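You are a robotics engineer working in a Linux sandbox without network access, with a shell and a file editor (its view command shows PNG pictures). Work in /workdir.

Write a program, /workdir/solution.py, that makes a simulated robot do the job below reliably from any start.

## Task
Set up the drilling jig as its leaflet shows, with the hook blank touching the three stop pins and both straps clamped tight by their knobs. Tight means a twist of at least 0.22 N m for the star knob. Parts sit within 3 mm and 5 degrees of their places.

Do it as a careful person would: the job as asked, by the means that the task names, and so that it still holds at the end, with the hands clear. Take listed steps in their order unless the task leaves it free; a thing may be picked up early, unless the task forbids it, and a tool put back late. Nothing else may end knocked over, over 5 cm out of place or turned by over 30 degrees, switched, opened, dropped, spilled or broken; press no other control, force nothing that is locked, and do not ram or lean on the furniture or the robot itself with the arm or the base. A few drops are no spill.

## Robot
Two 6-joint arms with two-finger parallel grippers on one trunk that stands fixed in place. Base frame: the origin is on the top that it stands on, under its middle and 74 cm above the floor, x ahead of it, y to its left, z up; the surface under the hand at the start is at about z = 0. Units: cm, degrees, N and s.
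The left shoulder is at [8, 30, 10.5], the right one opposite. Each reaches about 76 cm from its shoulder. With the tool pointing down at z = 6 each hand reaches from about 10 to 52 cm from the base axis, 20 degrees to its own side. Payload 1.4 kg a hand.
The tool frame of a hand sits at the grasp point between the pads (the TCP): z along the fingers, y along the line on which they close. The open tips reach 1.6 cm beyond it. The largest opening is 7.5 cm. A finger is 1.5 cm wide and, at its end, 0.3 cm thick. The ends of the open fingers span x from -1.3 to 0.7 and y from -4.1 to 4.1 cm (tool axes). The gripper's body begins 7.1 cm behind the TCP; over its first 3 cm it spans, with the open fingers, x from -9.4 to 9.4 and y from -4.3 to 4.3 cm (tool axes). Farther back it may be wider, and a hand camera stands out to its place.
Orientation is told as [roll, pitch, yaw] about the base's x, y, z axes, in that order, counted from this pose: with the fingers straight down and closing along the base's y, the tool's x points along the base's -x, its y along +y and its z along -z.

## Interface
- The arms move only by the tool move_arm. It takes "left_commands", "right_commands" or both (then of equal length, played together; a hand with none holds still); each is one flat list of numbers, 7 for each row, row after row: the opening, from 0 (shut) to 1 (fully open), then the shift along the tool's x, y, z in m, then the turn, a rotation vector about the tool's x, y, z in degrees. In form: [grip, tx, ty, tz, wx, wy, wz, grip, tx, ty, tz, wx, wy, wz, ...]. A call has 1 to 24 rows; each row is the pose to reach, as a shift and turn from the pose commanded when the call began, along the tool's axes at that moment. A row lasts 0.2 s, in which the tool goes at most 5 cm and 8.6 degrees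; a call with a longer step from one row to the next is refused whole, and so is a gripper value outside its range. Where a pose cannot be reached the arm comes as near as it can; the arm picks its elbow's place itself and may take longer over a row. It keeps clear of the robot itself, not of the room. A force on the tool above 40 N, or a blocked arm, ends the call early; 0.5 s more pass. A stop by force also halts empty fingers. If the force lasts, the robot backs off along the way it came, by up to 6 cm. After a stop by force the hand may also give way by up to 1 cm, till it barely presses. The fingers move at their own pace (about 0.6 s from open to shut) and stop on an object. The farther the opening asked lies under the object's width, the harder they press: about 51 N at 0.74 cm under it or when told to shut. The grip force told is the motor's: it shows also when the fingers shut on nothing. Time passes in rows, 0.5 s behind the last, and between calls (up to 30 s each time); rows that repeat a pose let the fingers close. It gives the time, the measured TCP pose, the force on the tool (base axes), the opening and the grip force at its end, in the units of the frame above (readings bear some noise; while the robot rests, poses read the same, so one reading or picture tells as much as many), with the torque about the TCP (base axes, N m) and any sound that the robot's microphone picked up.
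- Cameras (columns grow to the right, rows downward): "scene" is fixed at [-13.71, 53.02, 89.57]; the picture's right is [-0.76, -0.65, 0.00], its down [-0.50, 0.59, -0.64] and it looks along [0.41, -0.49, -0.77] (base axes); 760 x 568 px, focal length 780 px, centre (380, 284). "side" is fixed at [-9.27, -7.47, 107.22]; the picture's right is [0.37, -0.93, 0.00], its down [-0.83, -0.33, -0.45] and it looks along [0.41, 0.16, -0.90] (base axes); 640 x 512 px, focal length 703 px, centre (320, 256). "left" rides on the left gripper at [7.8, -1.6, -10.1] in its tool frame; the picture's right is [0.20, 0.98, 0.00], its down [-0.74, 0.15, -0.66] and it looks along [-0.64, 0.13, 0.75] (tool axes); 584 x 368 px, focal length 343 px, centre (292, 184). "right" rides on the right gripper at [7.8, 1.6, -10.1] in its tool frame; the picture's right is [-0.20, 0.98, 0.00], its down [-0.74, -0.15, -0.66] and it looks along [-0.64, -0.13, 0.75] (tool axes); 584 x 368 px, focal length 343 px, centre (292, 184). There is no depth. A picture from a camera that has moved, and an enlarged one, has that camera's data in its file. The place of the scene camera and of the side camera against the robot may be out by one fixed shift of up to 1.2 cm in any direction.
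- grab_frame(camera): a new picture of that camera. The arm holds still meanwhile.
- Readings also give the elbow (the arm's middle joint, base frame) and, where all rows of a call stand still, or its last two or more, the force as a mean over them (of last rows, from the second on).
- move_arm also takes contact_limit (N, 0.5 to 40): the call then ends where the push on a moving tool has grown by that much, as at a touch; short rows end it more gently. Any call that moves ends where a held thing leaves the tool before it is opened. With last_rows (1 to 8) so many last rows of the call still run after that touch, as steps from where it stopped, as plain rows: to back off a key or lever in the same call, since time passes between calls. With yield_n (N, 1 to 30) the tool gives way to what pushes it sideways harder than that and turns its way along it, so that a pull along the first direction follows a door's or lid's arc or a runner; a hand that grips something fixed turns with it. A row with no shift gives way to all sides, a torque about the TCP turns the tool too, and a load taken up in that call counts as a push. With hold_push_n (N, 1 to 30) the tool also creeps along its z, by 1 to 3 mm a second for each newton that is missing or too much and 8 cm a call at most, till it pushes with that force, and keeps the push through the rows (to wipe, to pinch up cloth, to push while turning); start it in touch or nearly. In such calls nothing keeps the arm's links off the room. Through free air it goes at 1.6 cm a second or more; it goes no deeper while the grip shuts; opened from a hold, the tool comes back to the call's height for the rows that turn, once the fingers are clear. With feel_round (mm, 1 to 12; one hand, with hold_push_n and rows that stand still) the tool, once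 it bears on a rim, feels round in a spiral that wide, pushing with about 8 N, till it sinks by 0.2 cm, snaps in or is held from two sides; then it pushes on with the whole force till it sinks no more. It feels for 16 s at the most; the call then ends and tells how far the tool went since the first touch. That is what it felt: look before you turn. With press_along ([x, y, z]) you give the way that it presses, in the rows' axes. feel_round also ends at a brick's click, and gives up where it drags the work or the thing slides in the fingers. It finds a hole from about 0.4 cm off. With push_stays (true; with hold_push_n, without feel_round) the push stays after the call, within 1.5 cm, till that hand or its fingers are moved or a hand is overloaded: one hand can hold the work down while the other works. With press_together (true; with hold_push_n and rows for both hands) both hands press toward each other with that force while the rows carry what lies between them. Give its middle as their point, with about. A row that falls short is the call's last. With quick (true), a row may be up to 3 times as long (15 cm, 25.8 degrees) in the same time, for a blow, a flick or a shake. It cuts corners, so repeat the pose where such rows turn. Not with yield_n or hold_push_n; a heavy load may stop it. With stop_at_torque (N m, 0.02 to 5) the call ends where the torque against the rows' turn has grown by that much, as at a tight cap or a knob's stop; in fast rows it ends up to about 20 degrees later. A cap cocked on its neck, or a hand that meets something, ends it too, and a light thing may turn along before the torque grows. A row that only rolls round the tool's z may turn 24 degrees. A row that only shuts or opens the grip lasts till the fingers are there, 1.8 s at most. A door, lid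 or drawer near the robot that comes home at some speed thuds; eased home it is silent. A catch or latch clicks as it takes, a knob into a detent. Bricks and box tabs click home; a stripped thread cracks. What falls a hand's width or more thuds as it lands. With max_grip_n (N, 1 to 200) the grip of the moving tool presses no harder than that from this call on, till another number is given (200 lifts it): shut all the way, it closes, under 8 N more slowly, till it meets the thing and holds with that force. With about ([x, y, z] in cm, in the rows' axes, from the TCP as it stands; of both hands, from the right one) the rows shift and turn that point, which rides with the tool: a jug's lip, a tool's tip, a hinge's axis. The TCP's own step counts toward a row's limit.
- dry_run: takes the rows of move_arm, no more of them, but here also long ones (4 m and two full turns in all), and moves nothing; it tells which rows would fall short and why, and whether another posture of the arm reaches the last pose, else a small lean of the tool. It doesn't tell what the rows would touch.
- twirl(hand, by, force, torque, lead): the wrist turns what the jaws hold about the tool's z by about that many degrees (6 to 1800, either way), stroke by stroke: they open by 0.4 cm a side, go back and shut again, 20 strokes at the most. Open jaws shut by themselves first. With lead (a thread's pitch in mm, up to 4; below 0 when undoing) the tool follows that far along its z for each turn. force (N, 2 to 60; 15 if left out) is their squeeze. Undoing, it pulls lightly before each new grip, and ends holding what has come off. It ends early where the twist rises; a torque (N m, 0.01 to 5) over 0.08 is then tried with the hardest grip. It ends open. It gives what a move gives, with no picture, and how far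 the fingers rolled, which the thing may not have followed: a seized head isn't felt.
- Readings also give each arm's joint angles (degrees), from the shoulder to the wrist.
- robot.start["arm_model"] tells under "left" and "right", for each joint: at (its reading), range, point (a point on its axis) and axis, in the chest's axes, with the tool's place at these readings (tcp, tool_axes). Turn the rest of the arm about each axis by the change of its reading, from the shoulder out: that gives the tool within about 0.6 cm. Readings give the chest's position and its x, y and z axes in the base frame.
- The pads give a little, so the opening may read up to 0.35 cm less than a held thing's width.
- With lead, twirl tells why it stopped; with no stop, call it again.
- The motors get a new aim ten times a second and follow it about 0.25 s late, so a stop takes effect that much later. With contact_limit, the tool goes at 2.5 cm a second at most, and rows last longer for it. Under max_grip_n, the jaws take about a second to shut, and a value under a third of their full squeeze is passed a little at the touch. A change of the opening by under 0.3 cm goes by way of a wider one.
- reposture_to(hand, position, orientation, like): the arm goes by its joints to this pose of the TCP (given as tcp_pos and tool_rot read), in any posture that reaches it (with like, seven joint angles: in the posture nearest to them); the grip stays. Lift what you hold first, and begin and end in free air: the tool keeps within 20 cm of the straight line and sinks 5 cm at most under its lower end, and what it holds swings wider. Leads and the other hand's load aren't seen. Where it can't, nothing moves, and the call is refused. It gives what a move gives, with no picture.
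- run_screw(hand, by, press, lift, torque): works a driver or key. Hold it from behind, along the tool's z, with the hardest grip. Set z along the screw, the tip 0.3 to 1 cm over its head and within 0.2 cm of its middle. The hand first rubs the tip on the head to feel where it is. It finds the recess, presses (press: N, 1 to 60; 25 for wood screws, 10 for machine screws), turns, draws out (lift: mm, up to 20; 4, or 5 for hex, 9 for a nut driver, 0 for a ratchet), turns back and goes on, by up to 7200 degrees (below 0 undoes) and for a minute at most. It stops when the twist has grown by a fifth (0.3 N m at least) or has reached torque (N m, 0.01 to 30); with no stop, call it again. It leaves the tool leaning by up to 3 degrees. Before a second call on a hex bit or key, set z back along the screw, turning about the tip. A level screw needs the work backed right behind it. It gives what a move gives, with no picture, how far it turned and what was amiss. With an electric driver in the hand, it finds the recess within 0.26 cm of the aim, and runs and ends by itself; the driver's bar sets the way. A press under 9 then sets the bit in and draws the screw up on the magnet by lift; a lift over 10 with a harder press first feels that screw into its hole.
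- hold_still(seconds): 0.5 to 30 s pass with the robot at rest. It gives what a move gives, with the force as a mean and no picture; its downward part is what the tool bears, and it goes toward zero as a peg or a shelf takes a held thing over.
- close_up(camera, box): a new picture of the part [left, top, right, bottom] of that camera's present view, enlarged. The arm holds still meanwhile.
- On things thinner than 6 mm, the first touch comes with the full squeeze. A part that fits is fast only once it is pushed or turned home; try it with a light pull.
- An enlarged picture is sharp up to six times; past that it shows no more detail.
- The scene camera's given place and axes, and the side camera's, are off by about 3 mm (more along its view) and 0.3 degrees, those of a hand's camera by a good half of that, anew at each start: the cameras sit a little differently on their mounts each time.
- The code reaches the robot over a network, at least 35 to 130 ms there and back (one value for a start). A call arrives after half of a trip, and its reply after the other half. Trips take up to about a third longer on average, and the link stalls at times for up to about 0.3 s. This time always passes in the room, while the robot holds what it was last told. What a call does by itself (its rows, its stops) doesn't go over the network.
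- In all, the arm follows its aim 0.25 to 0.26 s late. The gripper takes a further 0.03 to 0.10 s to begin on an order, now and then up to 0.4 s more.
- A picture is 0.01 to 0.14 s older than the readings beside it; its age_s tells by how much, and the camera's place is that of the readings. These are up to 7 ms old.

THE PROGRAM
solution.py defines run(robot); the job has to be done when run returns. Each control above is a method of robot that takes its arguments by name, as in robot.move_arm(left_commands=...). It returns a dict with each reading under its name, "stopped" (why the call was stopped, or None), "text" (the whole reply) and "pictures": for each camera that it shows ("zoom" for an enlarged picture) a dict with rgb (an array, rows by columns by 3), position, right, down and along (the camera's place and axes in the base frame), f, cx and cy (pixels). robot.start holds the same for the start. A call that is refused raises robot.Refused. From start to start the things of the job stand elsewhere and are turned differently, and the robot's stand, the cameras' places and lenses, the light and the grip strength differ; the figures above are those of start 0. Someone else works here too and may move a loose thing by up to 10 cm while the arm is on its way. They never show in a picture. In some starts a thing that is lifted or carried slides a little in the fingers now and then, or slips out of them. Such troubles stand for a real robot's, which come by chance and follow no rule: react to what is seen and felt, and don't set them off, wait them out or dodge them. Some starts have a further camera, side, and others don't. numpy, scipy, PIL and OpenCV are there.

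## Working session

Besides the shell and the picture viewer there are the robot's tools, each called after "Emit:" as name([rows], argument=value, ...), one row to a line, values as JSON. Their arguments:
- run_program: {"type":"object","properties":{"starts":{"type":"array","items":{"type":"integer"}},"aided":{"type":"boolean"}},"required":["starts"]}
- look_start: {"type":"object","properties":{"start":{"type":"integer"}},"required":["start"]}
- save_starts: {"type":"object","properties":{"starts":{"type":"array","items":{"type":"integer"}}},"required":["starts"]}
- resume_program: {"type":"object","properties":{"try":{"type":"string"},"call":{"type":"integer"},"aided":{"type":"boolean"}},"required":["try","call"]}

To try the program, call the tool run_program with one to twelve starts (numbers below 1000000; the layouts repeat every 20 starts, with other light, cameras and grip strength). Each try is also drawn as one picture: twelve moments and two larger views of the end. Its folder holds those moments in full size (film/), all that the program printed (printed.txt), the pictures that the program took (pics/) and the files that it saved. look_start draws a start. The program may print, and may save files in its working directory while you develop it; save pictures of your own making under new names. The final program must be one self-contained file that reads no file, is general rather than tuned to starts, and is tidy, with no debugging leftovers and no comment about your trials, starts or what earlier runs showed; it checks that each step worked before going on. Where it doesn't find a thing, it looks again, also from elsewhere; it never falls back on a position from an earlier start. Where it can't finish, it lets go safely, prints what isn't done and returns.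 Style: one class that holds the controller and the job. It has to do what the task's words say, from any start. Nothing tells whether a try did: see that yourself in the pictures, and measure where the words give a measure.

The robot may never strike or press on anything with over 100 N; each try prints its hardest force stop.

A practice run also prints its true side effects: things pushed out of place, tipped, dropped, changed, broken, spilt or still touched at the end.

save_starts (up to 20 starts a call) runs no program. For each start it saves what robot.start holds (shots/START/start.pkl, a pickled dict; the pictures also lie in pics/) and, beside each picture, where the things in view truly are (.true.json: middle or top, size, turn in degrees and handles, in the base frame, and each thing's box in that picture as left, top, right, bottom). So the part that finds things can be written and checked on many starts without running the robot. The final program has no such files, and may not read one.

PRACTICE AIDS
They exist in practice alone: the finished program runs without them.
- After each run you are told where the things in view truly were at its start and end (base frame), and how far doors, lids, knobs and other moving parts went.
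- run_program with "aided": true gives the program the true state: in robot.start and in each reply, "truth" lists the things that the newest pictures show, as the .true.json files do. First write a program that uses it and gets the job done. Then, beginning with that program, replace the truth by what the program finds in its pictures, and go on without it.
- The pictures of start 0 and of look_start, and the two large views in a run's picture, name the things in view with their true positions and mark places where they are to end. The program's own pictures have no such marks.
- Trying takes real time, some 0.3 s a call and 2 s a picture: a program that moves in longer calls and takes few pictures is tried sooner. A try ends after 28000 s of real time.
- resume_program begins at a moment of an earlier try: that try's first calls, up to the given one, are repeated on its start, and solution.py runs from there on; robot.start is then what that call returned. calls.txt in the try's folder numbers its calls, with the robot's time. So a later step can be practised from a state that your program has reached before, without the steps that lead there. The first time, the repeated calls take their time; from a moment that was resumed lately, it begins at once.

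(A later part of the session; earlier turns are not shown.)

```bash
cd /workdir && cat src/f_handle.py src/g_steps.py
```

```text
    # ------------------------------------------------------------ handling parts

    def held_frame(self, arm):
        return self.tool(arm) @ arm.held.hold

    def inspect(self, arm, part, information=None):
        """Fits the pose of a part that lies before the hand, and makes sure that it is there."""
        if information is None:
            information = spread(0.3, 4) if is_aslant(part) else spread((0.3, 0.3, 0.03), (0.4, 0.4, 4))
        frame = part.frame
        view = self.look(arm, [(part, information)])
        if part.support < 0.8:
            others = [thing for thing in self.things if thing is not part]
            mark_known(view, others)
            found = fit_near(view, part.shape, [frame], np.insert(grid_of(2.0, 0.1), 2, 0, axis=1), others, information)
            if found.support > max(part.support + 0.08, 0.55):
                part.frame = found.frame
                self.look(arm, [(part, information)], view)
        if part.support < 0.47:
            part.frame = frame
            self.ruled_out.append((part.kind, frame[:3, 3]))
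            self.lose(part, "is not where it was")

    def play_of(self, part, play, drop=np.zeros(3)):
        """The information on a held part's pose, which can slide along the pads, mostly by drop, and pivot between them."""
        carrier, pivot = step_carrier(part.hold[:3, 3] - PINCH), min(1.2, 3 / np.abs(SKINS[part.kind]).max())
        doubt = np.linalg.inv(spread(np.array([0.06, 0.02, 0.06]) * play + 0.002, np.array([0.4, pivot, 0.4]) * play + 0.05))
        doubt[:3, :3] += np.outer(drop, drop)
        doubt[4, 4] += (drop @ drop) * (3 * pivot) ** 2
        return np.linalg.inv(carrier @ doubt @ carrier.T)

    def watch(self, arm, fresh=False):
        """Looks at the surroundings, and at how the part sits in the hand. Returns whether it has slid."""
        part, view = arm.held, self.look(arm)
        others = [Record(shape=thing.shape, frame=inverse(view.tool) @ thing.frame) for thing in self.things if thing is not part]
        down = -view.tool[2, :3] * (1, 0, 1)
        self.place_view(arm, view, np.eye(4), -0.03)
        mark_known(view, others)
        best = kept = fit_alone(view, part.shape, part.hold, others, (part.hold, self.play_of(part, 1.0 if fresh else 0.05)))
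        if kept.support < 0.85:
            step = 22 / np.abs(SKINS[part.kind]).max()
            turns = [Y * step * count for count in (0, -1, 1, -2, 2)] + [X * 7, X * -7]
            holds = [pose(PINCH, turn(vector)) @ pose(-PINCH) @ part.hold for vector in turns]
            shifts = np.insert(grid_of(1.4, 0.07) + (0, 0.6), 1, 0, axis=1)
            loose = fit_near(view, part.shape, holds, shifts[abs(shifts[:, 0]) < 1], others, self.play_of(part, 3))
            sunk = fit_alone(view, part.shape, loose.frame, others, (part.hold, self.play_of(part, 0.6, down)))
            best = max((kept, 0), (sunk, 0.13), (loose, 0.22), key=lambda pair: pair[0].support - pair[1])[0]
        part.hold, part.support = best.frame, best.support
        return best is not kept

    @staticmethod
    def overlap(kind, frame, tool):
        """How far a part at frame reaches above the fingertips of a tool that is told from that frame."""
        return carry(frame, SKINS[kind])[:, 2].max() - carry(frame @ tool, FINGERTIP)[:, 2].min()

    def pick(self, leg):
        arm, part, grip = leg.arm, leg.part, GRIPS[leg.part.kind]
        part.frame, over = leg.pick.frame, self.overlap(part.kind, leg.lie.frame, leg.grasp.tool) + 0.6
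        self.approach(arm, lifted(part.frame @ leg.pick.tool, over + 1.2), grip.width + 1.6)
        self.inspect(arm, part)
        self.shift(arm, lifted(part.frame @ leg.pick.tool, over), part.frame @ leg.pick.tool, pace=1.0)
        self.inspect(arm, part)
        self.settle(arm, part.frame @ leg.pick.tool, 0.16, 0.13)
        self.send(arm, [arm.aim], 0, max_grip_n=200)
        if abs(arm.width - grip.width + 0.1) > 0.35:
            self.shift(arm, lifted(self.tool(arm), over + 1.2), opening=max(arm.width, grip.width) + 1.6, wait=2)
            self.ruled_out.append((part.kind, part.frame[:3, 3]))
            self.lose(part, "did not come between the fingers")
        planned, found = inverse(leg.grasp.tool), inverse(self.tool(arm)) @ part.frame
        arm.held, arm.leg, part.hold = part, leg, nudged(planned, step_between(planned, found) * (1, 0, 1, 0, 1, 0))
        on_jig = self.ground(part.frame[:3, 3]) == PLATE_TOP
        self.shift(arm, lifted(self.tool(arm), max(grip.rise, grip.depth * on_jig) + 0.9), pace=0.8)
        self.forget_play(arm, 0.3)
        self.watch(arm, fresh=True)
        if self.overlap(part.kind, leg.lie.frame, inverse(part.hold)) < 0.55 * (over - 0.6) and grip.rise < 1 and not on_jig:
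            leg.end, leg.final = part.frame, False

    def peck(self, arm, frame, press):
        """Lifts the held part and brings it straight down on frame, with a light push and the weight of press kg."""
        hold, now = inverse(arm.held.hold), self.held_frame(arm)
        up, over = (self.posture_near(arm, lifted(place, frame[2, 3] + 0.45 - place[2, 3]) @ hold) for place in (now, frame))
        down = self.line(arm, lifted(frame, 0.45) @ hold, lifted(frame, -0.45) @ hold)
        down.append(down[-1] + sag_of(linkage(arm.hand, down[-1]), press, frame[:3, 3]))
        legs = [[up if now[2, 3] < frame[2, 3] + 0.3 else over], [over + DETOUR], [over], down]
        return self.follow(arm, legs, pace=(0.7, 0.9, 0.9, 0.3), free=False)

    def enter(self, arm, goal):
        """Pecks about till the held part finds its hole, or its peg, and takes it down to the goal."""
        depth = GRIPS[arm.held.kind].depth
        entry, spots = lifted(goal, depth), grid_of(0.6, 0.03)
        drift, slid = np.zeros(2), True
        for count in range(36):
            if slid:
                odds, touches = (1 + (spots ** 2).sum(axis=1) / 0.03) ** -2.5, [0.0]
            offset = spots[cv2.GaussianBlur(odds.reshape(41, 41), (0, 0), 2.5).argmax()]
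            rim, twist = np.median(touches[-5:]), (0, 0.6, -0.6)[count % 3] * (count > 8)
            self.peck(arm, nudged(entry, np.r_[offset - drift, rim, 0, 0, twist]), min(0.1 * count, 0.35))
            landed = step_between(entry, self.held_frame(arm))
            if landed[2] < rim - 0.13 and self.lower(arm, goal) < rim + 0.35 * depth:
                return
            touches.append(landed[2])
            odds *= 1 - 0.85 * np.exp(-0.5 * ((spots - landed[:2]) ** 2).sum(axis=1) / 0.06 ** 2)
            drift += np.clip(landed[:2] - offset, -0.3, 0.3) * max(0.25, 0.6 / (count + 1))
            slid = (count % 6 == 3 or landed[2] > rim + 0.3) and self.watch(arm)
        raise Trouble(f"the {arm.held.kind} does not go in")

    def lower(self, arm, goal):
        """Takes the held part straight down to the goal's height. Returns how far it stays above it."""
        push = 0.7
        while push < 1.3:
            now = self.held_frame(arm)
            height = max(now[2, 3] - push, goal[2, 3] - push / 3)
            self.shift(arm, pose((*now[:2, 3], height), goal[:3, :3]) @ inverse(arm.held.hold), pace=0.35, free=False)
            left = self.held_frame(arm)[2, 3] - goal[2, 3]
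            if left < 0.1:
                break
            push += 0.4 * (now[2, 3] - goal[2, 3] - left < 0.1)
        return left

    def let_go(self, arm, relax=True):
        """Opens the fingers and takes them up, clear of the part."""
        part = arm.held
        part.frame = self.held_frame(arm)
        if relax:
            self.relax(arm)
        if carry(inverse(part.hold), FINGERTIP)[:, 2].min() < 0.08 and part.kind == "template":
            self.shift(arm, lifted(self.tool(arm), 0.2), pace=0.3, free=False)
        arm.held = None
        self.forget_play(arm, 0.3)
        clear = lifted(self.tool(arm), self.overlap(part.kind, part.frame, inverse(part.hold)) + 1.2)
        self.shift(arm, clear, opening=arm.width + 1.5, wait=2, pace=1.0)

    def carry_on(self, arm):
        """Takes the held part to just above the end of its leg."""
        leg = arm.leg
        over = lifted(leg.end, GRIPS[leg.part.kind].depth * leg.final + 1.4)
        rise = self.approach(arm, over @ inverse(leg.part.hold))
        self.watch(arm)
        if rise > 2:
            self.shift(arm, over @ inverse(leg.part.hold))
            self.watch(arm)

    def bring(self, kind, goal):
        """Gets a part of this kind into a hand above the goal, by way of the other hand if need be. Returns that arm."""
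        for _ in range(7):
            if not any(arm.held for arm in self.arms):
                self.search()
                self.pick(self.plan(self.spare(kind), goal))
            arm = next(arm for arm in self.arms if arm.held)
            self.carry_on(arm)
            if arm.leg.final:
                return arm
            self.put_down(arm)
        raise Trouble(f"no hand can take the {kind} to its place")

    def spare(self, kind):
        """The parts of this kind that are still to be placed; one that has fallen on the jig goes first."""
        parts = [thing for thing in self.things if thing.kind == kind and not thing.placed]
        return [part for part in parts if self.ground(part.frame[:3, 3]) == PLATE_TOP] or parts

    def set_on(self, arm, frame):
        """Brings the held part down on a flat place."""
        hold = inverse(arm.held.hold)
        self.shift(arm, lifted(frame, max(0.5, self.held_frame(arm)[2, 3] - frame[2, 3] - 0.6)) @ hold,
                   lifted(frame, 0.5) @ hold, pace=0.5)
        self.settle(arm, lifted(frame, 0.5) @ hold, 0.17, 0.3)
        if self.lower(arm, frame) > 0.5:
            raise Trouble(f"something is in the way of the {arm.held.kind}")

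    def put_down(self, arm, doubtful=False):
        """Ends a leg on open ground. A part that may not lie as planned is left to be looked for anew."""
        leg = arm.leg
        self.set_on(arm, leg.end)
        self.let_go(arm)
        leg.part.frame[2, 3] = leg.end[2, 3]
        if doubtful or leg.lie.tilt:
            self.forget(leg.part)
        else:
            self.inspect(arm, leg.part)

    def set_aside(self, arm):
        """Puts the held part down on a free spot."""
        leg, obstacles = arm.leg, self.obstacles()
        for spot in self.free_spots(leg.part, leg.lie.frame, leg.lie.period, 12):
            stance = self.stance(arm, leg.part.kind, alike(spot, leg.lie), leg.grasp, 0, obstacles)
            if stance:
                leg.end, leg.final = stance.frame, False
                self.carry_on(arm)
                return self.put_down(arm, doubtful=True)
        raise Trouble(f"there is no free spot for the {leg.part.kind}")

    # ------------------------------------------------------------ the blank

    def slide_home(self, arm):
        """Sets the held blank down clear of the pins, slides it against all three and lets go while it bears on them."""
        toward, end = self.plate.frame[:3, :3] @ (-1, 1, 0), arm.leg.end
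        self.set_on(arm, nudged(end, np.r_[self.plate.frame[:3, :3] @ (0.45, -0.6, 0), 0, 0, 0]))
        self.shift(arm, nudged(end, np.r_[0.4 * toward, 0, 0, 0]) @ inverse(arm.held.hold), pace=0.15, free=False)
        self.let_go(arm, relax=False)

    def blank_gaps(self, blank, pins):
        """Looks along the blank and the pins. Returns its gaps to the two front pins and to the side pin."""
        arm = min(self.arms, key=lambda arm: 25 * arm.parked + np.linalg.norm(blank.frame[:3, 3] - ARM_FOOT[arm.hand]))
        side = np.sign(carry(inverse(self.plate.frame), ARM_FOOT[arm.hand])[1])
        sight = self.on_plate(-7.0, 7.5 * side, 9.6) @ tool_pose(-90 * side)
        self.approach(arm, sight, FULL_OPENING)
        self.relevel(blank, PLATE_TOP)
        self.look(arm, [(blank, spread((0.25, 0.3, 0.01), (0.05, 0.05, 1.5)))]
                  + [(pin, spread(0.03, (1.5, 1.5, 0.1))) for pin in pins])
        if blank.support < 0.4:
            raise Trouble("the blank is not to be seen at the pins")
        holes = carry(inverse(self.unspun(blank)), [self.on_plate(x, y)[:3, 3] for x, y in PIN_HOLES])
        return np.r_[-holes[:2, 0] - 2.75, holes[2, 1] - 9.0] - 0.5

    @staticmethod
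    def relevel(part, height):
        part.frame = flat_pose(*part.frame[:2, 3], height, yaw_of(part.frame))

    def unspun(self, blank):
        """The blank's frame, counted from the end that lies toward the side pin."""
        return blank.frame @ flat_pose(0, 0, 0, 180 * (blank.frame[:3, 1] @ self.plate.frame[:3, 1] < 0))

    def push(self, blank, point, way, bias):
        """Pushes the blank with shut fingers at a point of its side, along way, till the pins hold it up."""
        face = pose(point, turn(Z * np.degrees(np.arctan2(-way[0], way[1]))))
        end = self.on_plate(BLANK_X, 0) @ face
        reached = max(0, -carry(inverse(end), (self.unspun(blank) @ face)[:3, 3])[1])
        start, obstacles, options = end @ pose(-Y * (reached + 1.05)), self.obstacles(), []
        for grasp, arm in product(LIES["push"][0].grasps, self.arms):
            if not options or grasp.cost < min(option.cost for option in options):
                stance = self.stance(arm, "push", alike(start, LIES["push"][0]), grasp, GRIPS["push"].rise, obstacles)
                if stance:
                    options.append(Record(cost=grasp.cost + stance.cost + 2 * arm.parked, arm=arm,
                                          tool=inverse(start) @ stance.frame @ stance.tool))
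        if not options:
            raise Trouble("no hand can push the blank")
        best = min(options, key=lambda option: option.cost)
        arm = best.arm
        self.approach(arm, lifted(start @ best.tool, 2.6), 0)
        self.look(arm)
        self.shift(arm, lifted(start @ best.tool, 2.0), start @ best.tool, pace=0.7)
        self.settle(arm, start @ best.tool, 0.4, 0.2)
        self.shift(arm, end @ pose((bias, 0.1, 0)) @ best.tool, pace=0.25, free=False)
        self.shift(arm, start @ best.tool, lifted(start @ best.tool, 3.2), pace=0.8)

    def seat(self, blank, pins, pushes):
        """Makes sure that the blank touches the three pins, and pushes it there where it doesn't."""
        for count in range(pushes + 1):
            gaps = self.blank_gaps(blank, pins)
            if count == pushes or (gaps < np.array([0.02, 0.02, 0.04]) + 0.015 * count).all():
                break
            if gaps[2] >= 0.04:
                self.attempt(self.push, blank, (0, -9, 0), Y, 0)
            self.attempt(self.push, blank, (2.75, 0, 0), -X, 0.3)
        if gaps.max() > 0.15:
            raise Trouble("the blank does not touch all three pins")

    # ------------------------------------------------------------ the knobs

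    def stroke(self, arm, seat, first, last, sink, pace, **options):
        """Takes the hand round a stud from one spin to another, sinking on the way."""
        spins = np.linspace(first, last, int(abs(first - last) / 10) + 2)[1:]
        knots = [self.posture_near(arm, lifted(self.stroke_tool(seat, spin), -sink)) for spin in spins]
        return self.follow(arm, [knots], pace=pace, quick=True, **options)

    def turn_knob(self, arm, knob, seat, first, last, sink, pace, **options):
        """Shuts the fingers on the knob and turns it by one stroke. Returns why that was stopped, or None."""
        yaw = yaw_of(self.tool(arm))
        stopped = self.stroke(arm, seat, first, last, sink, pace, opening=0, wait=1, free=False, **options)
        knob.frame = pose(knob.frame[:3, 3], turn(Z * (yaw_of(self.tool(arm)) - yaw)) @ knob.frame[:3, :3])
        if abs(arm.width - 3.65) > 0.45:
            raise Trouble("the knob is not between the fingers")
        return stopped

    def spin_of(self, arm, seat, stance):
        middle = (stance.spin + stance.last) / 2
        return middle + wrapped(yaw_of(inverse(self.stroke_tool(seat, middle)) @ self.tool(arm)) * -1)

    def tighten(self, arm, knob, seat, stance):
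        """Turns the knob on in small steps with the hardest grip. Returns whether it took the whole twist."""
        first = stance.spin
        for last in np.arange(first - 6, max(stance.last, first - 90), -6):
            self.turn_knob(arm, knob, seat, first, last, 0.1, 1.5, max_grip_n=200)
            first = last
            if arm.torque[2] > KNOB_TWIST:
                return True
        return False

    def screw(self, knob, seat):
        """Turns the knob down its stud and tightens it. Returns whether it clamps the strap."""
        obstacles, riding = self.obstacles(knob), spread((0.05, 0.05, 0.25), (1, 1, 8))
        stances = [(arm, stance) for arm in self.arms for stance in [self.stroke_stance(arm, seat, obstacles)] if stance]
        if not stances:
            raise Trouble("no hand can turn the knob")
        arm, stance = min(stances, key=lambda pair: pair[1].cost + 3 * pair[0].parked)
        begin, down, idle = self.stroke_tool(seat, stance.spin), knob.frame[2, 3] < KNOB_SEAT + 0.15, 0
        self.approach(arm, lifted(begin, 3.3), STROKE_OPENING)
        self.inspect(arm, knob, riding)
        self.shift(arm, lifted(begin, 2.5), begin, pace=1.0)
        for count in range(24):
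            height = knob.frame[2, 3]
            if count == 6 and height > seat[2, 3] - 0.15:
                break
            idle += height < KNOB_SEAT + 0.06
            down = down or idle > 2
            tight = down and self.tighten(arm, knob, seat, stance)
            stopped = not down and self.turn_knob(arm, knob, seat, stance.spin, stance.last, 0.1, 6.3,
                                                  stop_at_torque=0.3, max_grip_n=25)
            self.relax(arm)
            if tight:
                break
            self.stroke(arm, seat, self.spin_of(arm, seat, stance), stance.spin, 0, 11, opening=STROKE_OPENING, wait=1)
            if stopped or count % 3 == 2:
                self.inspect(arm, knob, riding)
            down = bool(stopped) and knob.frame[2, 3] < KNOB_SEAT + 0.3
        self.shift(arm, lifted(self.tool(arm), 3.3), opening=STROKE_OPENING, wait=2, pace=1.0)
        self.inspect(arm, knob, riding)
        return tight and knob.frame[2, 3] < KNOB_SEAT + 0.3

    def start_thread(self, arm):
        """Turns the knob, which the hand has set on its stud, into the first of the thread."""
        leg, knob = arm.leg, arm.held
        seat, knob.frame = leg.end @ flat_pose(0, 0, 0, -leg.put.spin), self.held_frame(arm)
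        self.turn_knob(arm, knob, seat, leg.put.spin, leg.put.last, 0.3, 5.0, stop_at_torque=0.3, max_grip_n=25)

    def clamp(self, x, y):
        seat = self.on_plate(x, y, STUD_TOP - GRIPS["knob"].depth)
        for _ in range(3):
            knob = self.install("knob", seat)
            if self.attempt(self.screw, knob, seat):
                return knob, seat
            knob.placed = False
        raise Trouble("a knob does not come tight")

    # ------------------------------------------------------------ the leaflet's steps

    def attempt(self, action, *arguments):
        """Runs an action. After a trouble it says so, backs the hands off and returns None."""
        try:
            return action(*arguments)
        except Trouble as trouble:
            print(f"Trouble: {trouble}.")
            for arm in self.arms:
                if not arm.parked and self.tool(arm)[2, 3] < 12:
                    self.attempt_quietly(self.back_off, arm)

    @staticmethod
    def attempt_quietly(action, *arguments):
        try:
            action(*arguments)
        except Trouble as trouble:
            print(f"Trouble: {trouble}.")

    def back_off(self, arm):
        self.relax(arm)
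        opening = arm.opening if arm.held or arm.width < 0.3 or arm.opening else arm.width + 1.5
        self.shift(arm, lifted(self.tool(arm), 3.5), opening=opening, wait=2, pace=0.8)
        if arm.held:
            self.watch(arm, fresh=True)

    @staticmethod
    def sits(part, goal):
        """Whether the part lies as the goal asks; a knob may be anywhere down its thread."""
        step = step_between(goal, part.frame)
        yaw = wrapped(yaw_of(part.frame) - yaw_of(goal), GRIPS[part.kind].period) * (GRIPS[part.kind].period > 90)
        across, height = {"blank": (1.2, 0.25), "knob": (0.3, 1.2)}.get(part.kind, (0.27, 0.25))
        return (np.linalg.norm(step[:2]) < across and -height < step[2] < 0.25
                and tilt_of(part.frame) < 4.5 and abs(yaw) < 4 * (1 + (part.kind == "blank")))

    def fit_in(self, kind, goal):
        """Puts a part of this kind at the goal, and looks how it sits there."""
        arm = self.bring(kind, goal)
        part, end = arm.held, arm.leg.end
        if kind == "blank":
            self.slide_home(arm)
            self.relevel(part, PLATE_TOP)
            return self.inspect(arm, part, spread((0.2, 0.05, 0.02), (0.1, 0.1, 2)))
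        self.enter(arm, end)
        if kind == "knob":
            self.start_thread(arm)
        self.let_go(arm)
        part.frame = flat_pose(*end[:2, 3], (end[2, 3] + part.frame[2, 3]) / 2, yaw_of(part.frame))
        self.inspect(arm, part, spread((0.08, 0.08, 0.15), 1.5))

    def install(self, kind, goal):
        """Sees to it that a part of this kind sits at the goal. Returns that part."""
        for count in range(8):
            self.search([(kind, goal)])
            holder = next((arm for arm in self.arms if arm.held), None)
            for part in self.spare(kind):
                if not holder and self.sits(part, goal):
                    part.placed = True
                    return part
            if holder and count % 2 == 0:
                self.attempt(self.set_aside, holder)
            elif count < 7:
                self.attempt(self.fit_in, kind, goal)
        raise Trouble(f"the {kind} will not go to its place")

    def steps(self):
        """Does the leaflet's steps one by one, and yields after each."""
        pins = [self.install("pin", self.on_plate(x, y, HOLE_BOTTOM)) for x, y in PIN_HOLES]
        yield
        blank = self.install("blank", self.on_plate(BLANK_X, 0))
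        self.seat(blank, pins, 4)
        yield
        lean = np.mean([pin.frame[:3, 2] * 4.4 * (1, 1, 0) for pin in pins[:2]], axis=0)
        template = self.install("template", pose(np.clip(lean, -0.12, 0.12)) @ self.on_plate(TEMPLATE_X, 0, BLANK_TOP))
        self.seat(blank, pins, 2)
        yield
        for kind, (x, y, _) in BUSH_HOLES.items():
            self.install(kind, flat_pose(*carry(template.frame, (x, y, 0))[:2], BLANK_TOP))
        yield
        for _, y in STUDS:
            self.install("block", self.on_plate(BLOCK_X, y))
        yield
        for x, y in STUDS:
            self.install("strap", self.on_plate(x, y, BLOCK_TOP))
        self.seat(blank, pins, 2)
        yield
        clamps = [self.clamp(x, y) for x, y in STUDS]
        if not any(self.attempt(self.screw, *clamps[0]) for _ in range(2)):
            raise Trouble("the first knob has not stayed tight")
        self.seat(blank, pins, 0)
        yield

    def withdraw(self):
        """Puts down what a hand still holds, and takes both hands clear."""
        for arm in self.arms:
            if arm.held:
                self.attempt(self.set_aside, arm)
            if self.things:
                self.attempt(self.park, arm)

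    def work(self):
        left = list(STEPS)
        try:
            self.survey()
            for _ in self.steps():
                left.pop(0)
        except (Trouble, self.robot.Refused) as trouble:
            print(f"Cannot go on: {trouble}.")
        try:
            self.withdraw()
        except self.robot.Refused as trouble:
            print(f"The hands could not be taken clear: {trouble}.")
        print("Not done: " + "; ".join(left) + "." if left else "The jig is set up.")


def run(robot):
    JigJob(robot).work()
```

```bash
cd /workdir && sed -n 36,178p src/d_job.py
```

```text
    """How far the fingertips of a leaning hand reach under the point where they pinch."""
    return 0.66 * (np.cos(np.radians(lean)) + abs(np.sin(np.radians(lean))))


def lies_of(kind):
    """The ways a part can lie on level ground, upright first, each with the tool's poses on it, the plainest first."""
    grip, (waist, above, ways) = GRIPS[kind], TOPPLED.get(kind, (0, 0, []))
    lies = [Record(tilt=0, frame=np.eye(4), period=grip.period, grasps=[])]
    for lean, yaw, offset in product((0, 7, 13, 19, 25, 30, -10), grip.yaws, grip.offsets):
        tool = flat_pose(0, 0, grip.tip + tip_depth(lean), yaw) @ pose(-offset * X) @ tool_pose(0, lean) @ pose(-PINCH)
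        lies[0].grasps.append(Record(tool=tool, lean=lean, cost=(lean / 11) ** 2 + abs(offset) * 0.4))
    for tilt, period, release in ways:
        lie = Record(tilt=tilt, frame=tipped(kind, tilt), period=period, release=tipped(kind, release), grasps=[])
        x, y, z = carry(lie.frame, Z * (waist + above))
        for lean, yaw in product((0, 12, 22, 30, 36, 42, -12, -22, -28, -33), (0, 180)):
            tool = pose((x, y, max(z, 0.2 + tip_depth(lean)))) @ tool_pose(yaw, lean) @ pose(-PINCH)
            lie.grasps.append(Record(tool=inverse(lie.frame) @ tool, lean=lean, cost=(lean / (22 if lean > 0 else 35)) ** 2))
        lies.append(lie)
    for lie in lies:
        lie.grasps.sort(key=lambda grasp: grasp.cost)
    return lies


def alike(frame, lie):
    """The frames in which a part that lies so looks as it does in this one."""
    return [frame @ inverse(lie.frame) @ flat_pose(0, 0, 0, spin) @ lie.frame for spin in range(0, 360, lie.period)]


def lie_of(part):
    return min(LIES[part.kind], key=lambda lie: abs(tilt_of(part.frame) - lie.tilt))


def is_aslant(part):
    return abs(tilt_of(part.frame) - lie_of(part).tilt) > 2.5


def same_place(part, other, within):
    """Whether two parts of one kind lie alike, with their middles this near each other."""
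    middle = SKINS[part.kind].max(axis=0) * Z / 2
    return lie_of(part) is lie_of(other) and np.linalg.norm(carry(part.frame, middle) - carry(other.frame, middle)) < within


LIES = {kind: lies_of(kind) for kind in GRIPS}
SKINS = {kind: np.vstack([skin_of(corners, 0.7) for corners in SHAPES[kind].corners]) for kind in GRIPS if kind in SHAPES}
FULL_OPENING, STROKE_OPENING = 7.5, 6.2
# The wrist's reading (N m) at which a knob counts as tight; it leaves room for the joint's own friction.
KNOB_TWIST = 0.65
STEPS = ("stop pins in their holes", "blank against the pins", "template over the front pins", "bushes in the template",
         "heel blocks on their pegs", "straps over the studs", "knobs tight")
# A small detour before each peck makes every joint take up its play on the same side.
DETOUR = np.array([0.45, 0.0, 0.0, 0.3, -0.5, 0.5])


class Trouble(Exception):
    """A step did not go as planned."""


class JigJob:
    """Controls both arms and sets up the jig. Places are told in the base frame, anchored on the plate."""

    def __init__(self, robot):
        self.robot = robot
        self.fingers = {side: finger_shape(side) for side in (-1, 1)}
        self.finger_skins = {side: np.vstack([skin_of(corners, spacing) for corners, spacing
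                                              in zip(shape.corners, (0.45, 0.8, 1.8, 1.8))])
                             for side, shape in self.fingers.items()}
        self.arms = [self.new_arm("left", -1), self.new_arm("right", 1)]
        self.things, self.fixtures, self.missing, self.ruled_out = [], [], [], []
        self.room_cameras = [camera for camera in ("scene", "side") if camera in robot.start["pictures"]]
        self.note(robot.start)
        for arm in self.arms:
            arm.aim, arm.opening = arm.posture, min(arm.width, FULL_OPENING)
            self.doubt_aim(arm)

    @staticmethod
    def new_arm(hand, side):
        """An arm's state: error is what its readings are out by, traits scale its friction and its sag."""
        palm = palm_shape(side)
        return Record(hand=hand, side=side, mount=camera_mount(side), palm=palm, posture=None, held=None, parked=False,
                      palm_skin=np.vstack([skin_of(corners, 1.5) for corners in palm.corners]),
                      error=np.zeros(len(ERROR_SIZES)), doubt=np.diag(ERROR_SIZES ** 2),
                      traits=np.ones(12), lag_doubt=np.diag([0.0] * 6 + [0.25 ** 2] * 6 + [0.4 ** 2] * 6))

    def other(self, arm):
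        return self.arms[arm is self.arms[0]]

    # ------------------------------------------------------------ where the hands are

    def note(self, reply):
        """Takes in the readings of a reply."""
        for arm in self.arms:
            turned = Rotation.from_euler("xyz", reply[arm.hand + "_tool_rot"], degrees=True).as_matrix()
            posture = posture_for(arm.hand, pose(reply[arm.hand + "_tcp_pos"], turned @ FINGERS_DOWN))
            if arm.posture is not None:
                self.forget_play(arm, np.exp(-np.abs(posture - arm.posture) / 3))
            arm.posture, arm.width = posture, reply[arm.hand + "_grip_width"]
            arm.force, arm.torque = (np.array(reply[f"{arm.hand}_wrist_{name}"]) for name in ("force", "torque"))

    @staticmethod
    def forget_play(arm, kept):
        kept = np.r_[np.ones(len(ERROR_SIZES) - 6), np.broadcast_to(kept, 6)]
        arm.error = arm.error * kept
        arm.doubt = arm.doubt * np.outer(kept, kept) + np.diag((1 - kept ** 2) * ERROR_SIZES ** 2)

    @staticmethod
    def tool(arm, posture=None):
        """Where the tool truly is, in the present posture or another."""
        chain = linkage(arm.hand, arm.posture if posture is None else posture)
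        return nudged(chain.tool, error_effects(chain) @ arm.error)

    def posture_at(self, arm, tool, rounds=2):
        """The posture that truly puts the tool there."""
        reading, posture = tool, posture_for(arm.hand, tool)
        for _ in range(rounds):
            reading = nudged(reading, step_between(self.tool(arm, posture), tool))
            posture = posture_for(arm.hand, reading)
        return posture

    def posture_near(self, arm, tool):
        """Like posture_at, but the tool leans outward as far as its reach calls for."""
        side = unit(cross(Z, tool[:3, 3] - ARM_FOOT[arm.hand]))
        for lean in range(50):
            posture = self.posture_at(arm, nudged(tool, np.r_[0, 0, 0, -lean * side]))
            if slack_of(posture) > 0.7:
                return posture
        raise Trouble("a pose is out of reach")

    # ------------------------------------------------------------ how the soft joints follow their aim

    @staticmethod
    def lag_effects(arm, posture, ways):
        """How far the aim has to lead joints that last moved these ways, for one unit of each trait."""
        sag = np.zeros(6)
        if arm.held:
            chain = linkage(arm.hand, posture)
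            sag = sag_of(chain, GRIPS[arm.held.kind].mass, (chain.tool @ arm.held.hold)[:3, 3])
        return np.c_[np.diag(friction_of(posture) * ways), np.diag(-sag)]

    @staticmethod
    def doubt_aim(arm, share=1.0):
        """Allows for the commanded pose not being where it is thought to be, as after a stop."""
        carrier = step_carrier(-linkage(arm.hand, arm.posture).tool[:3, 3])
        arm.lag_doubt[:6, :6] += share ** 2 * carrier @ np.linalg.inv(spread(0.4, 0.6)) @ carrier.T
```

```bash
cd /workdir && cat src/e_plan.py src/e_scene.py
```

```text
    # ------------------------------------------------------------ choosing hand and grasp

    def stance(self, arm, kind, frames, grasp, rise, obstacles, rolls=(0,)):
        """The best way for the arm to hold a part at one of the frames with this grasp, or None.

        It names that frame and the tool's pose told from it.
        """
        options, found = [], []
        for frame, roll in product(frames, rolls):
            tool = grasp.tool @ pose(PINCH + Z * -abs(roll) / 25, turn(X * roll)) @ pose(-PINCH)
            if slack_of(posture_for(arm.hand, frame @ tool)) > -15:
                high, low = (self.posture_at(arm, lifted(frame @ tool, height), 1) for height in (rise + 0.5, 0.3))
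                slack = min(slack_of(low), slack_of(high))
                if slack > 1.5 and abs(low[4]) < 41:
                    cost = max(0, 6 - slack) * 0.4 + (low[5] / 80) ** 2 + abs(low[4]) / 30 + abs(roll) / 3
                    options.append(Record(cost=cost, tool=tool, frame=frame, posture=low))
        points = self.hand_points(arm, GRIPS[kind].width + 1.4)
        for option in sorted(options, key=lambda option: option.cost):
            if found and option.cost > min(other.cost for other in found):
                break
            gap = self.gap(arm, option.posture, points, obstacles)
            above = gap > 0.12 and self.gap(arm, self.posture_at(arm, lifted(option.frame @ option.tool, 4), 1), points, obstacles)
            if above > 0.6:
                option.cost += max(0, 0.7 - gap) * 4 + max(0, 1.6 - above) * 2
                found.append(option)
        return min(found, key=lambda option: option.cost, default=None)

    @staticmethod
    def stroke_tool(seat, spin):
        """The upright tool's pose round a knob whose stud rises from seat."""
        return seat @ flat_pose(0, 0, 0, spin) @ LIES["knob"][0].grasps[0].tool

    def stroke_stance(self, arm, seat, obstacles):
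        """The longest clockwise stroke of the arm about a stud, from spin to last, or None."""
        points, best, run = self.hand_points(arm, STROKE_OPENING), [], []
        for spin in range(240, -241, -10):
            posture = self.posture_at(arm, self.stroke_tool(seat, spin), 1)
            free = abs(posture[5]) < 112 and slack_of(posture) > -1 and self.gap(arm, posture, points, obstacles) > 0.25
            run = run + [spin] if free else []
            best = max(best, run, key=len)
        if len(best) > 6:
            return Record(spin=best[0], last=best[-1], frame=seat @ flat_pose(0, 0, 0, best[0]), cost=12 - len(best) / 2)

    def best_leg(self, part, start, ends, final, known):
        """The cheapest single carry of the part from start to one of the ends, or None. known keeps stances found."""
        grip, lie, best = GRIPS[part.kind], lie_of(part), None
        threaded, rolls = final and part.kind == "knob", (0, 7, -7, 14, -14) if part.kind == "block" else (0,)
        for (number, grasp), arm in product(enumerate(lie.grasps), self.arms):
            if best and grasp.cost > best.cost or threaded and grasp.lean:
                break
            keys = [(arm.hand, number, frame.tobytes(), role) for frame, role in ((start, "pick"), (ends[0], "put"))]
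            if keys[0] not in known.stances:
                known.stances[keys[0]] = self.stance(arm, part.kind, alike(start, lie), grasp, grip.rise, known.obstacles, rolls)
            if known.stances[keys[0]] and keys[1] not in known.stances:
                known.stances[keys[1]] = (self.stroke_stance(arm, ends[0], known.obstacles) if threaded else
                                          self.stance(arm, part.kind, ends, grasp, grip.depth * final, known.obstacles))
            pick, put = (known.stances.get(key) for key in keys)
            if pick and put and (best is None or grasp.cost + pick.cost + put.cost < best.cost):
                best = Record(part=part, lie=lie, arm=arm, grasp=grasp, pick=pick, put=put, end=put.frame, final=final,
                              cost=grasp.cost + pick.cost + put.cost)
        return best

    def free_spots(self, part, lying, period, count=5):
        """Frames, clear of all else, at which a part that is posed as lying can be put down.

        They lie between the arms; for a toppled part, near it and where one arm has room to lean.
        """
        obstacles, spots, places = self.obstacles(part), [], []
        body, grid = carry(lying, SKINS[part.kind]) * (1, 1, 0) + Z * 0.6, grid_of(46, 2) + (56, 0)
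        ranks, apart = np.hypot(grid[:, 0] - 14, abs(grid[:, 1]) + 20), 3.9
        if tilt_of(lying):
            reach = np.hypot(grid[:, 0] - 6, abs(grid[:, 1]) - 30)
            ranks, apart = np.linalg.norm(grid - part.frame[:2, 3], axis=1) + 2 * abs(reach - 26) + 20 * (grid[:, 0] < 14), 5.9
        for place in grid[np.argsort(ranks)[:400]]:
            if len(places) < count and all(np.linalg.norm(place - other) > apart for other in places):
                frames = [flat_pose(*place, self.ground((*place, 0)), yaw) for yaw in range(0, period, 30 if tilt_of(lying) else 45)]
                free = [frame @ lying for frame in frames if self.has_room(carry(frame, body), obstacles)]
                spots, places = spots + free, places + [place] * bool(free)
        return spots

    def has_room(self, points, obstacles):
        """Whether the ground round these points is level and free, and not the jig's."""
        wide = np.vstack([points[::3] + (x, y, 0) for x, y in product((-1.8, 0, 1.8), repeat=2)])
        return np.ptp(self.ground(wide)) == 0 and self.ground(wide[0]) < PLATE_TOP and gap_to(obstacles, wide) > 0.5

    def plan(self, parts, goal):
        """The next carry of one of the parts: to the goal, one that rights it, or to a spot from where a hand can do so."""
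        best, least, tasks = None, np.inf, []
        for part in parts:
            lie, known = lie_of(part), Record(obstacles=self.obstacles(part), stances={})
            ends = self.free_spots(part, lie.release, 360, 7) if lie.tilt else alike(goal, lie)
            leg = ends and self.best_leg(part, part.frame, ends, not lie.tilt, known)
            tasks += [(part, lie, ends, known)] * bool(ends)
            if leg and leg.cost < least:
                best, least = leg, leg.cost
        for part, lie, ends, known in tasks:
            for spot in self.free_spots(part, lie.frame, lie.period) if least > 7 + 4 * bool(lie.tilt) else []:
                second = self.best_leg(part, spot, ends, not lie.tilt, known)
                first = second and second.cost + 5 < least and self.best_leg(part, part.frame, alike(spot, lie), False, known)
                if first and first.cost + second.cost + 5 < least:
                    best, least = first, first.cost + second.cost + 5
        if best is None:
            raise Trouble(f"no hand can take the {parts[0].kind} to its place")
        return best

    # ------------------------------------------------------------ the scene

    def lay_out(self, frame):
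        """Sets down the board, the plate and the parts that have rests on the board."""
        self.board = Record(kind="board", shape=SHAPES["board"], frame=frame)
        self.plate = Record(kind="plate", shape=SHAPES["plate"], frame=frame)
        pole = new_shape(1)
        add_cylinder(pole, 0, 0, 6, 0, 90, 0)
        self.fixtures = [Record(shape=room_shape(), frame=frame), Record(shape=pole, frame=np.eye(4))]
        self.things = [self.board, self.plate]
        for kind, places, height, yaw in [("pin", PIN_RESTS, BOARD_TOP, 0), ("template", [TEMPLATE_REST], 2.2, 0),
                                          ("strap", STRAP_RESTS, 2.2, 90), ("knob", KNOB_RESTS, 2.0, 0)]:
            self.things += [self.new_part(kind, frame @ flat_pose(x, y, height, yaw)) for x, y in places]

    def new_part(self, kind, frame):
        return Record(kind=kind, shape=SHAPES[kind], frame=frame, placed=False)

    def on_plate(self, x, y, z=PLATE_TOP):
        return self.plate.frame @ flat_pose(x, y, z)

    def ground(self, points):
        """The height of the table, the board or the plate under each point."""
        x, y = carry(inverse(self.board.frame), points).T[:2]
        on_board, on_plate = (abs(x - 12.25) < 26) & (abs(y) < 43), (abs(x) < 10.25) & (abs(y) < 12)
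        return np.where(on_plate, PLATE_TOP, on_board * BOARD_TOP)

    @staticmethod
    def resting(kind, lie, base, obstacles):
        """How a part that lies this way on the level frame base comes to rest on the obstacles there, maybe aslant."""
        skin = carry(lie.frame, SKINS[kind])
        for _ in range(2):
            points = carry(base, skin - Z * skin[:, 2].min())
            levers, lacks = points[:, :2] - base[:2, 3], heights_of(obstacles, points) - points[:, 2]
            change = linprog((0.1, 0.1, 0.1, 0.1, 1), -np.c_[levers, -levers, np.ones(len(levers))], -lacks,
                             bounds=[(0, 0.35)] * 4 + [(None, None)]).x
            base = nudged(base, np.r_[0, 0, change[4], np.degrees([change[1] - change[3], change[2] - change[0], 0])])
        return base @ lie.frame

    # ------------------------------------------------------------ finding things

    def room_view(self, camera):
        """A picture of one of the room's cameras, with what the robot hides in it."""
        view = view_of(self.robot.grab_frame(camera=camera)["pictures"][camera])
        view.camera, body = camera, new_shape(1)
        add_cylinder(body, 0, 0, 3, 0, 80, 0)
        for arm in self.arms:
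            balls, radii = arm_balls(linkage(arm.hand, arm.posture))
            for ends in ((0, 2), (3, 9), (10, 11), (12, 18), (19, 20), (21, 23)):
                add_solid(body, np.vstack([balls[end] + 0.9 * radii[end] * BALL for end in ends]))
            view.blinds += [(shape, self.tool(arm) @ frame, 0.3) for shape, frame in self.hand_solids(arm)]
        view.blinds.append((body, np.eye(4), 0.0))
        return view

    def register(self, view, shift=0.8):
        """Corrects the place of a room's camera by the things it shows. Returns how well they fit."""
        pivot, told = self.plate.frame, view.frame
        best = Record(total=0.0, frame=told)
        for frame in [told] + camera_guesses(view, self.things, 15):
            view.frame, blinds = frame, view.blinds
            result = fit(view, self.things, self.things, {}, (frame @ inverse(told) @ pivot, pivot, spread(shift, 0.3)))
            view.blinds = blinds
            best = max(best, Record(total=result.total, frame=view.frame), key=lambda found: found.total)
        view.frame = best.frame
        return best.total

    def find_board(self, view):
        """Returns the frame of the board as this view shows it, and how well it fits."""
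        shifts = np.c_[grid_of(28, 0.7), np.zeros(81 * 81)]
        shifts, found = shifts[abs(shifts[:, 0]) < 16], []
        blur = max(1.0, round(0.5 * scale_at(view, 34 * X), 1))
        for yaw in range(-20, 21, 2):
            self.lay_out(flat_pose(34, 0, 0, yaw))
            scores = place_scores(view, self.things, shifts, blur, 400)
            found += [(scores[index], flat_pose(*shifts[index] + 34 * X, yaw)) for index in peaks_of(scores, shifts, 2, 2)]
        best, told = Record(total=0.0, frame=None), view.frame
        for _, frame in sorted(found, key=lambda guess: -guess[0])[:3]:
            self.lay_out(frame)
            blinds = view.blinds
            result = fit(view, self.things, self.things, {}, (frame, frame, spread((3, 3, 0.3), (0.2, 0.2, 3))))
            seen = frame @ inverse(result.pivot) @ frame
            view.frame, view.blinds = told, blinds
            if result.total > best.total:
                best = Record(total=result.total, frame=flat_pose(*seen[:2, 3], 0, yaw_of(seen)))
        return best

    def mask_known(self, view):
        """Blots out of the view what the known things and the robot account for."""
        width, height = view.size
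        pixels = np.stack(np.meshgrid(np.arange(1, width, 3), np.arange(1, height, 3)), axis=-1)
        low, high = (points_at(view, pixels.reshape(-1, 2), z + 0.05) for z in (BOARD_TOP, PLATE_TOP))
        points = np.where(self.ground(high)[:, None] == PLATE_TOP, high, low)
        mask = in_sight(view, points, self.things).reshape(pixels.shape[:2]).astype(np.uint8)
        mask = cv2.resize(cv2.erode(mask, np.ones((2, 2))), (width, height), interpolation=cv2.INTER_NEAREST)
        view.mask, view.maps = mask.astype(np.float32), {}

    def guesses(self, view, kind, lies, middle, reach, count):
        """The likeliest frames of a part within reach of middle, count for each of these ways to lie."""
        shape, obstacles, frames = SHAPES[kind], self.obstacles(), []
        for lie in lies:
            skin = carry(lie.frame, SKINS[kind])
            radius = np.linalg.norm(skin[:, :2], axis=1).max()
            spacing = np.clip(0.14 * radius, 0.2, 0.6)
            spots = np.insert(grid_of(reach, spacing) + middle[:2], 2, 0, axis=1)
            local = carry(inverse(self.board.frame), spots)
            spots = spots[(spots[:, 0] > 4) & (local[:, 0] < 34) & (local[:, 1] > -60) & (local[:, 1] < 55)]
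            spots[:, 2] = heights_of(obstacles, spots)
            pixels = project(view, spots + Z * skin[:, 2].max())
            spots = spots[in_picture(view, pixels, -radius * scale_at(view, middle) / 2) & (spots[:, 2] < KNOB_SEAT + 0.1)]
            if len(spots):
                yaws = np.linspace(0, lie.period, max(1, int(np.radians(lie.period) * radius / spacing / 1.6)), endpoint=False)
                scores = spot_scores(view, shape, [flat_pose(0, 0, 0, yaw) @ lie.frame for yaw in yaws], spots, spacing)
                frames += [self.resting(kind, lie, flat_pose(*spots[index], yaws[scores[:, index].argmax()]), obstacles)
                           for index in peaks_of(scores.max(axis=0), spots, 1.2, count)]
        return frames

    def enlarged(self, view, part):
        """A closer picture of the part by the same camera; the view itself, if that shows it large enough."""
        pixels = project(view, carry(part.frame, np.vstack(part.shape.corners)))
        scale = scale_at(view, part.frame[:3, 3])
        half = max(((np.ptp(pixels, axis=0) + 4 * scale) / view.size).max(), scale / 22, 1 / 6) * view.size / 2
        if half[0] > 0.35 * view.size[0]:
            return view
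        middle = np.clip((pixels.min(axis=0) + pixels.max(axis=0)) / 2, half, view.size - half)
        box = [int(edge) for edge in (*middle - half, *middle + half)]
        close = view_of(self.robot.close_up(camera=view.camera, box=box)["pictures"]["zoom"])
        close.frame, close.blinds = view.frame, view.blinds
        mark_known(close, self.things)
        return close

    def confirm(self, view, part, widths):
        """Fits a part that may lie there. Returns the share of its edges that the view bears out."""
        lying = spread(0.4, 4) if is_aslant(part) else spread((0.5, 0.5, 0.06), (0.7, 0.7, 5))
        found = fit_alone(view, part.shape, part.frame, self.things, (part.frame, lying), widths)
        part.frame, whole = found.frame, visible_edges(view, [part], [part], whole=True).weights.sum()
        return found.support * min(1, found.amount / (0.55 * whole + 1e-9))

    def find(self, view, kind, frames, hints):
        """The frame, of these or near one, at which the view bears out a part of this kind, or None.

        A faint match counts only where an earlier view had one too; hints keeps those.
        """
        doubts = 1 if view.camera in self.room_cameras else 2
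        parts = [self.new_part(kind, frame) for frame in frames + [hint.frame for hint in hints] if doubts > sum(
            other == kind and np.linalg.norm(frame[:3, 3] - place) < 1.5 for other, place in self.ruled_out)]
        for part in parts:
            part.support = self.confirm(view, part, (3, 1.5, 0.8))
        checked = []
        for part in sorted(parts, key=lambda part: -part.support):
            if part.support < 0.4 or len(checked) == 4 or any(other.support > 0.8 for other in checked):
                break
            if not any(same_place(part, other, 0.3) for other in checked):
                part.support = self.confirm(self.enlarged(view, part), part, (5, 2.5, 1.2, 0.8))
                checked.append(part)
        best = max(checked, key=lambda part: part.support, default=None)
        if best and best.support > (0.5 if any(same_place(best, hint, 0.6) for hint in hints) else 0.68):
            return best.frame
        hints += [part for part in checked if part.support > 0.5]

    def forget(self, part):
        self.things = [thing for thing in self.things if thing is not part]
        self.missing.append(part)

    def lose(self, part, why):
        self.forget(part)
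        raise Trouble(f"the {part.kind} {why}")

    def sight_pose(self, arm, swing, radius):
        """A high pose from which the hand's camera looks down on what lies a little beyond radius."""
        return flat_pose(*ARM_FOOT[arm.hand][:2], 15, swing) @ pose(np.clip(radius, 15, 38) * X) @ tool_pose(0)

    def hand_views(self, arm, sights):
        for swing, radius in sights:
            try:
                self.park(self.other(arm))
                self.travel(arm, self.sight_pose(arm, swing, radius), FULL_OPENING)
            except Trouble:
                continue
            view = self.look(arm)
            yield view, points_at(view, view.centre[None] * (1, 0.6), BOARD_TOP)[0], 24

    def room_views(self):
        for camera in self.room_cameras:
            view = self.room_view(camera)
            if self.register(view) > 0.35:
                yield view, self.plate.frame[:3, 3], 62

    def search_views(self, last):
        """Views, each with the middle and the reach of a search in it: near the last place first, then from elsewhere."""
        if last is None:
            yield from self.room_views()
        else:
            arm = min(self.arms, key=lambda arm: np.linalg.norm(last[:3, 3] - ARM_FOOT[arm.hand]) + 25 * arm.parked)
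            x, y, _ = last[:3, 3] - ARM_FOOT[arm.hand]
            yield from self.hand_views(arm, [(np.degrees(np.arctan2(y, x)), np.hypot(x, y) + step) for step in (-3, -13)])
        for arm in self.arms:
            self.park(arm)
        yield from self.room_views()
        for arm in self.arms[::-1]:
            swings = arm.side * np.array([-50, -15, 20, 55])
            yield from self.hand_views(arm, [(swing, 16) for swing in swings] + [(swing, 32) for swing in swings[::-1]])

    def search(self, likely=()):
        """Looks for the missing parts till all are found. likely lists (kind, frame) to try besides the open ground."""
        hints = {part.kind: [] for part in self.missing}
        for number, (view, middle, reach) in enumerate(self.search_views(self.missing[0].frame) if self.missing else ()):
            for part in list(self.missing):
                frames, lies = [frame for kind, frame in likely if kind == part.kind], LIES[part.kind]
                mark_known(view, self.things)
                if part.frame is not None:
                    frames += [part.frame] + self.guesses(view, part.kind, lies, part.frame[:3, 3], 7, 4)
                elif number < len(self.room_cameras):
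                    lies = lies[:1]
                self.mask_known(view)
                frames += self.guesses(view, part.kind, lies, middle, reach, 6)
                found = self.find(view, part.kind, frames, hints[part.kind])
                if found is not None:
                    part.frame = found
                    self.things.append(part)
                    self.missing = [other for other in self.missing if other is not part]
                    hints[part.kind] = [hint for hint in hints[part.kind] if not same_place(hint, part, 3)]
            if not self.missing:
                return
        if self.missing:
            raise Trouble(f"the {self.missing[0].kind} is nowhere to be seen")

    def survey(self):
        """Finds the board and the loose parts, and where the hands truly are."""
        for _ in range(2):
            found = max((self.find_board(self.room_view(camera)) for camera in self.room_cameras), key=lambda one: one.total)
            if found.total > 0.45:
                break
            for arm in self.arms:
                self.follow(arm, [[self.folded(arm, arm.posture[0])]])
        else:
            self.things = []
            raise Trouble("the jig is nowhere to be seen")
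        self.lay_out(found.frame)
        self.choose_rests()
        for arm in self.arms:
            self.calibrate_camera(arm)
            self.look(arm)
        self.missing = [self.new_part(kind, None) for kind in ("blank", "block", "block", "large bush", "small bush")]
        self.search()
```

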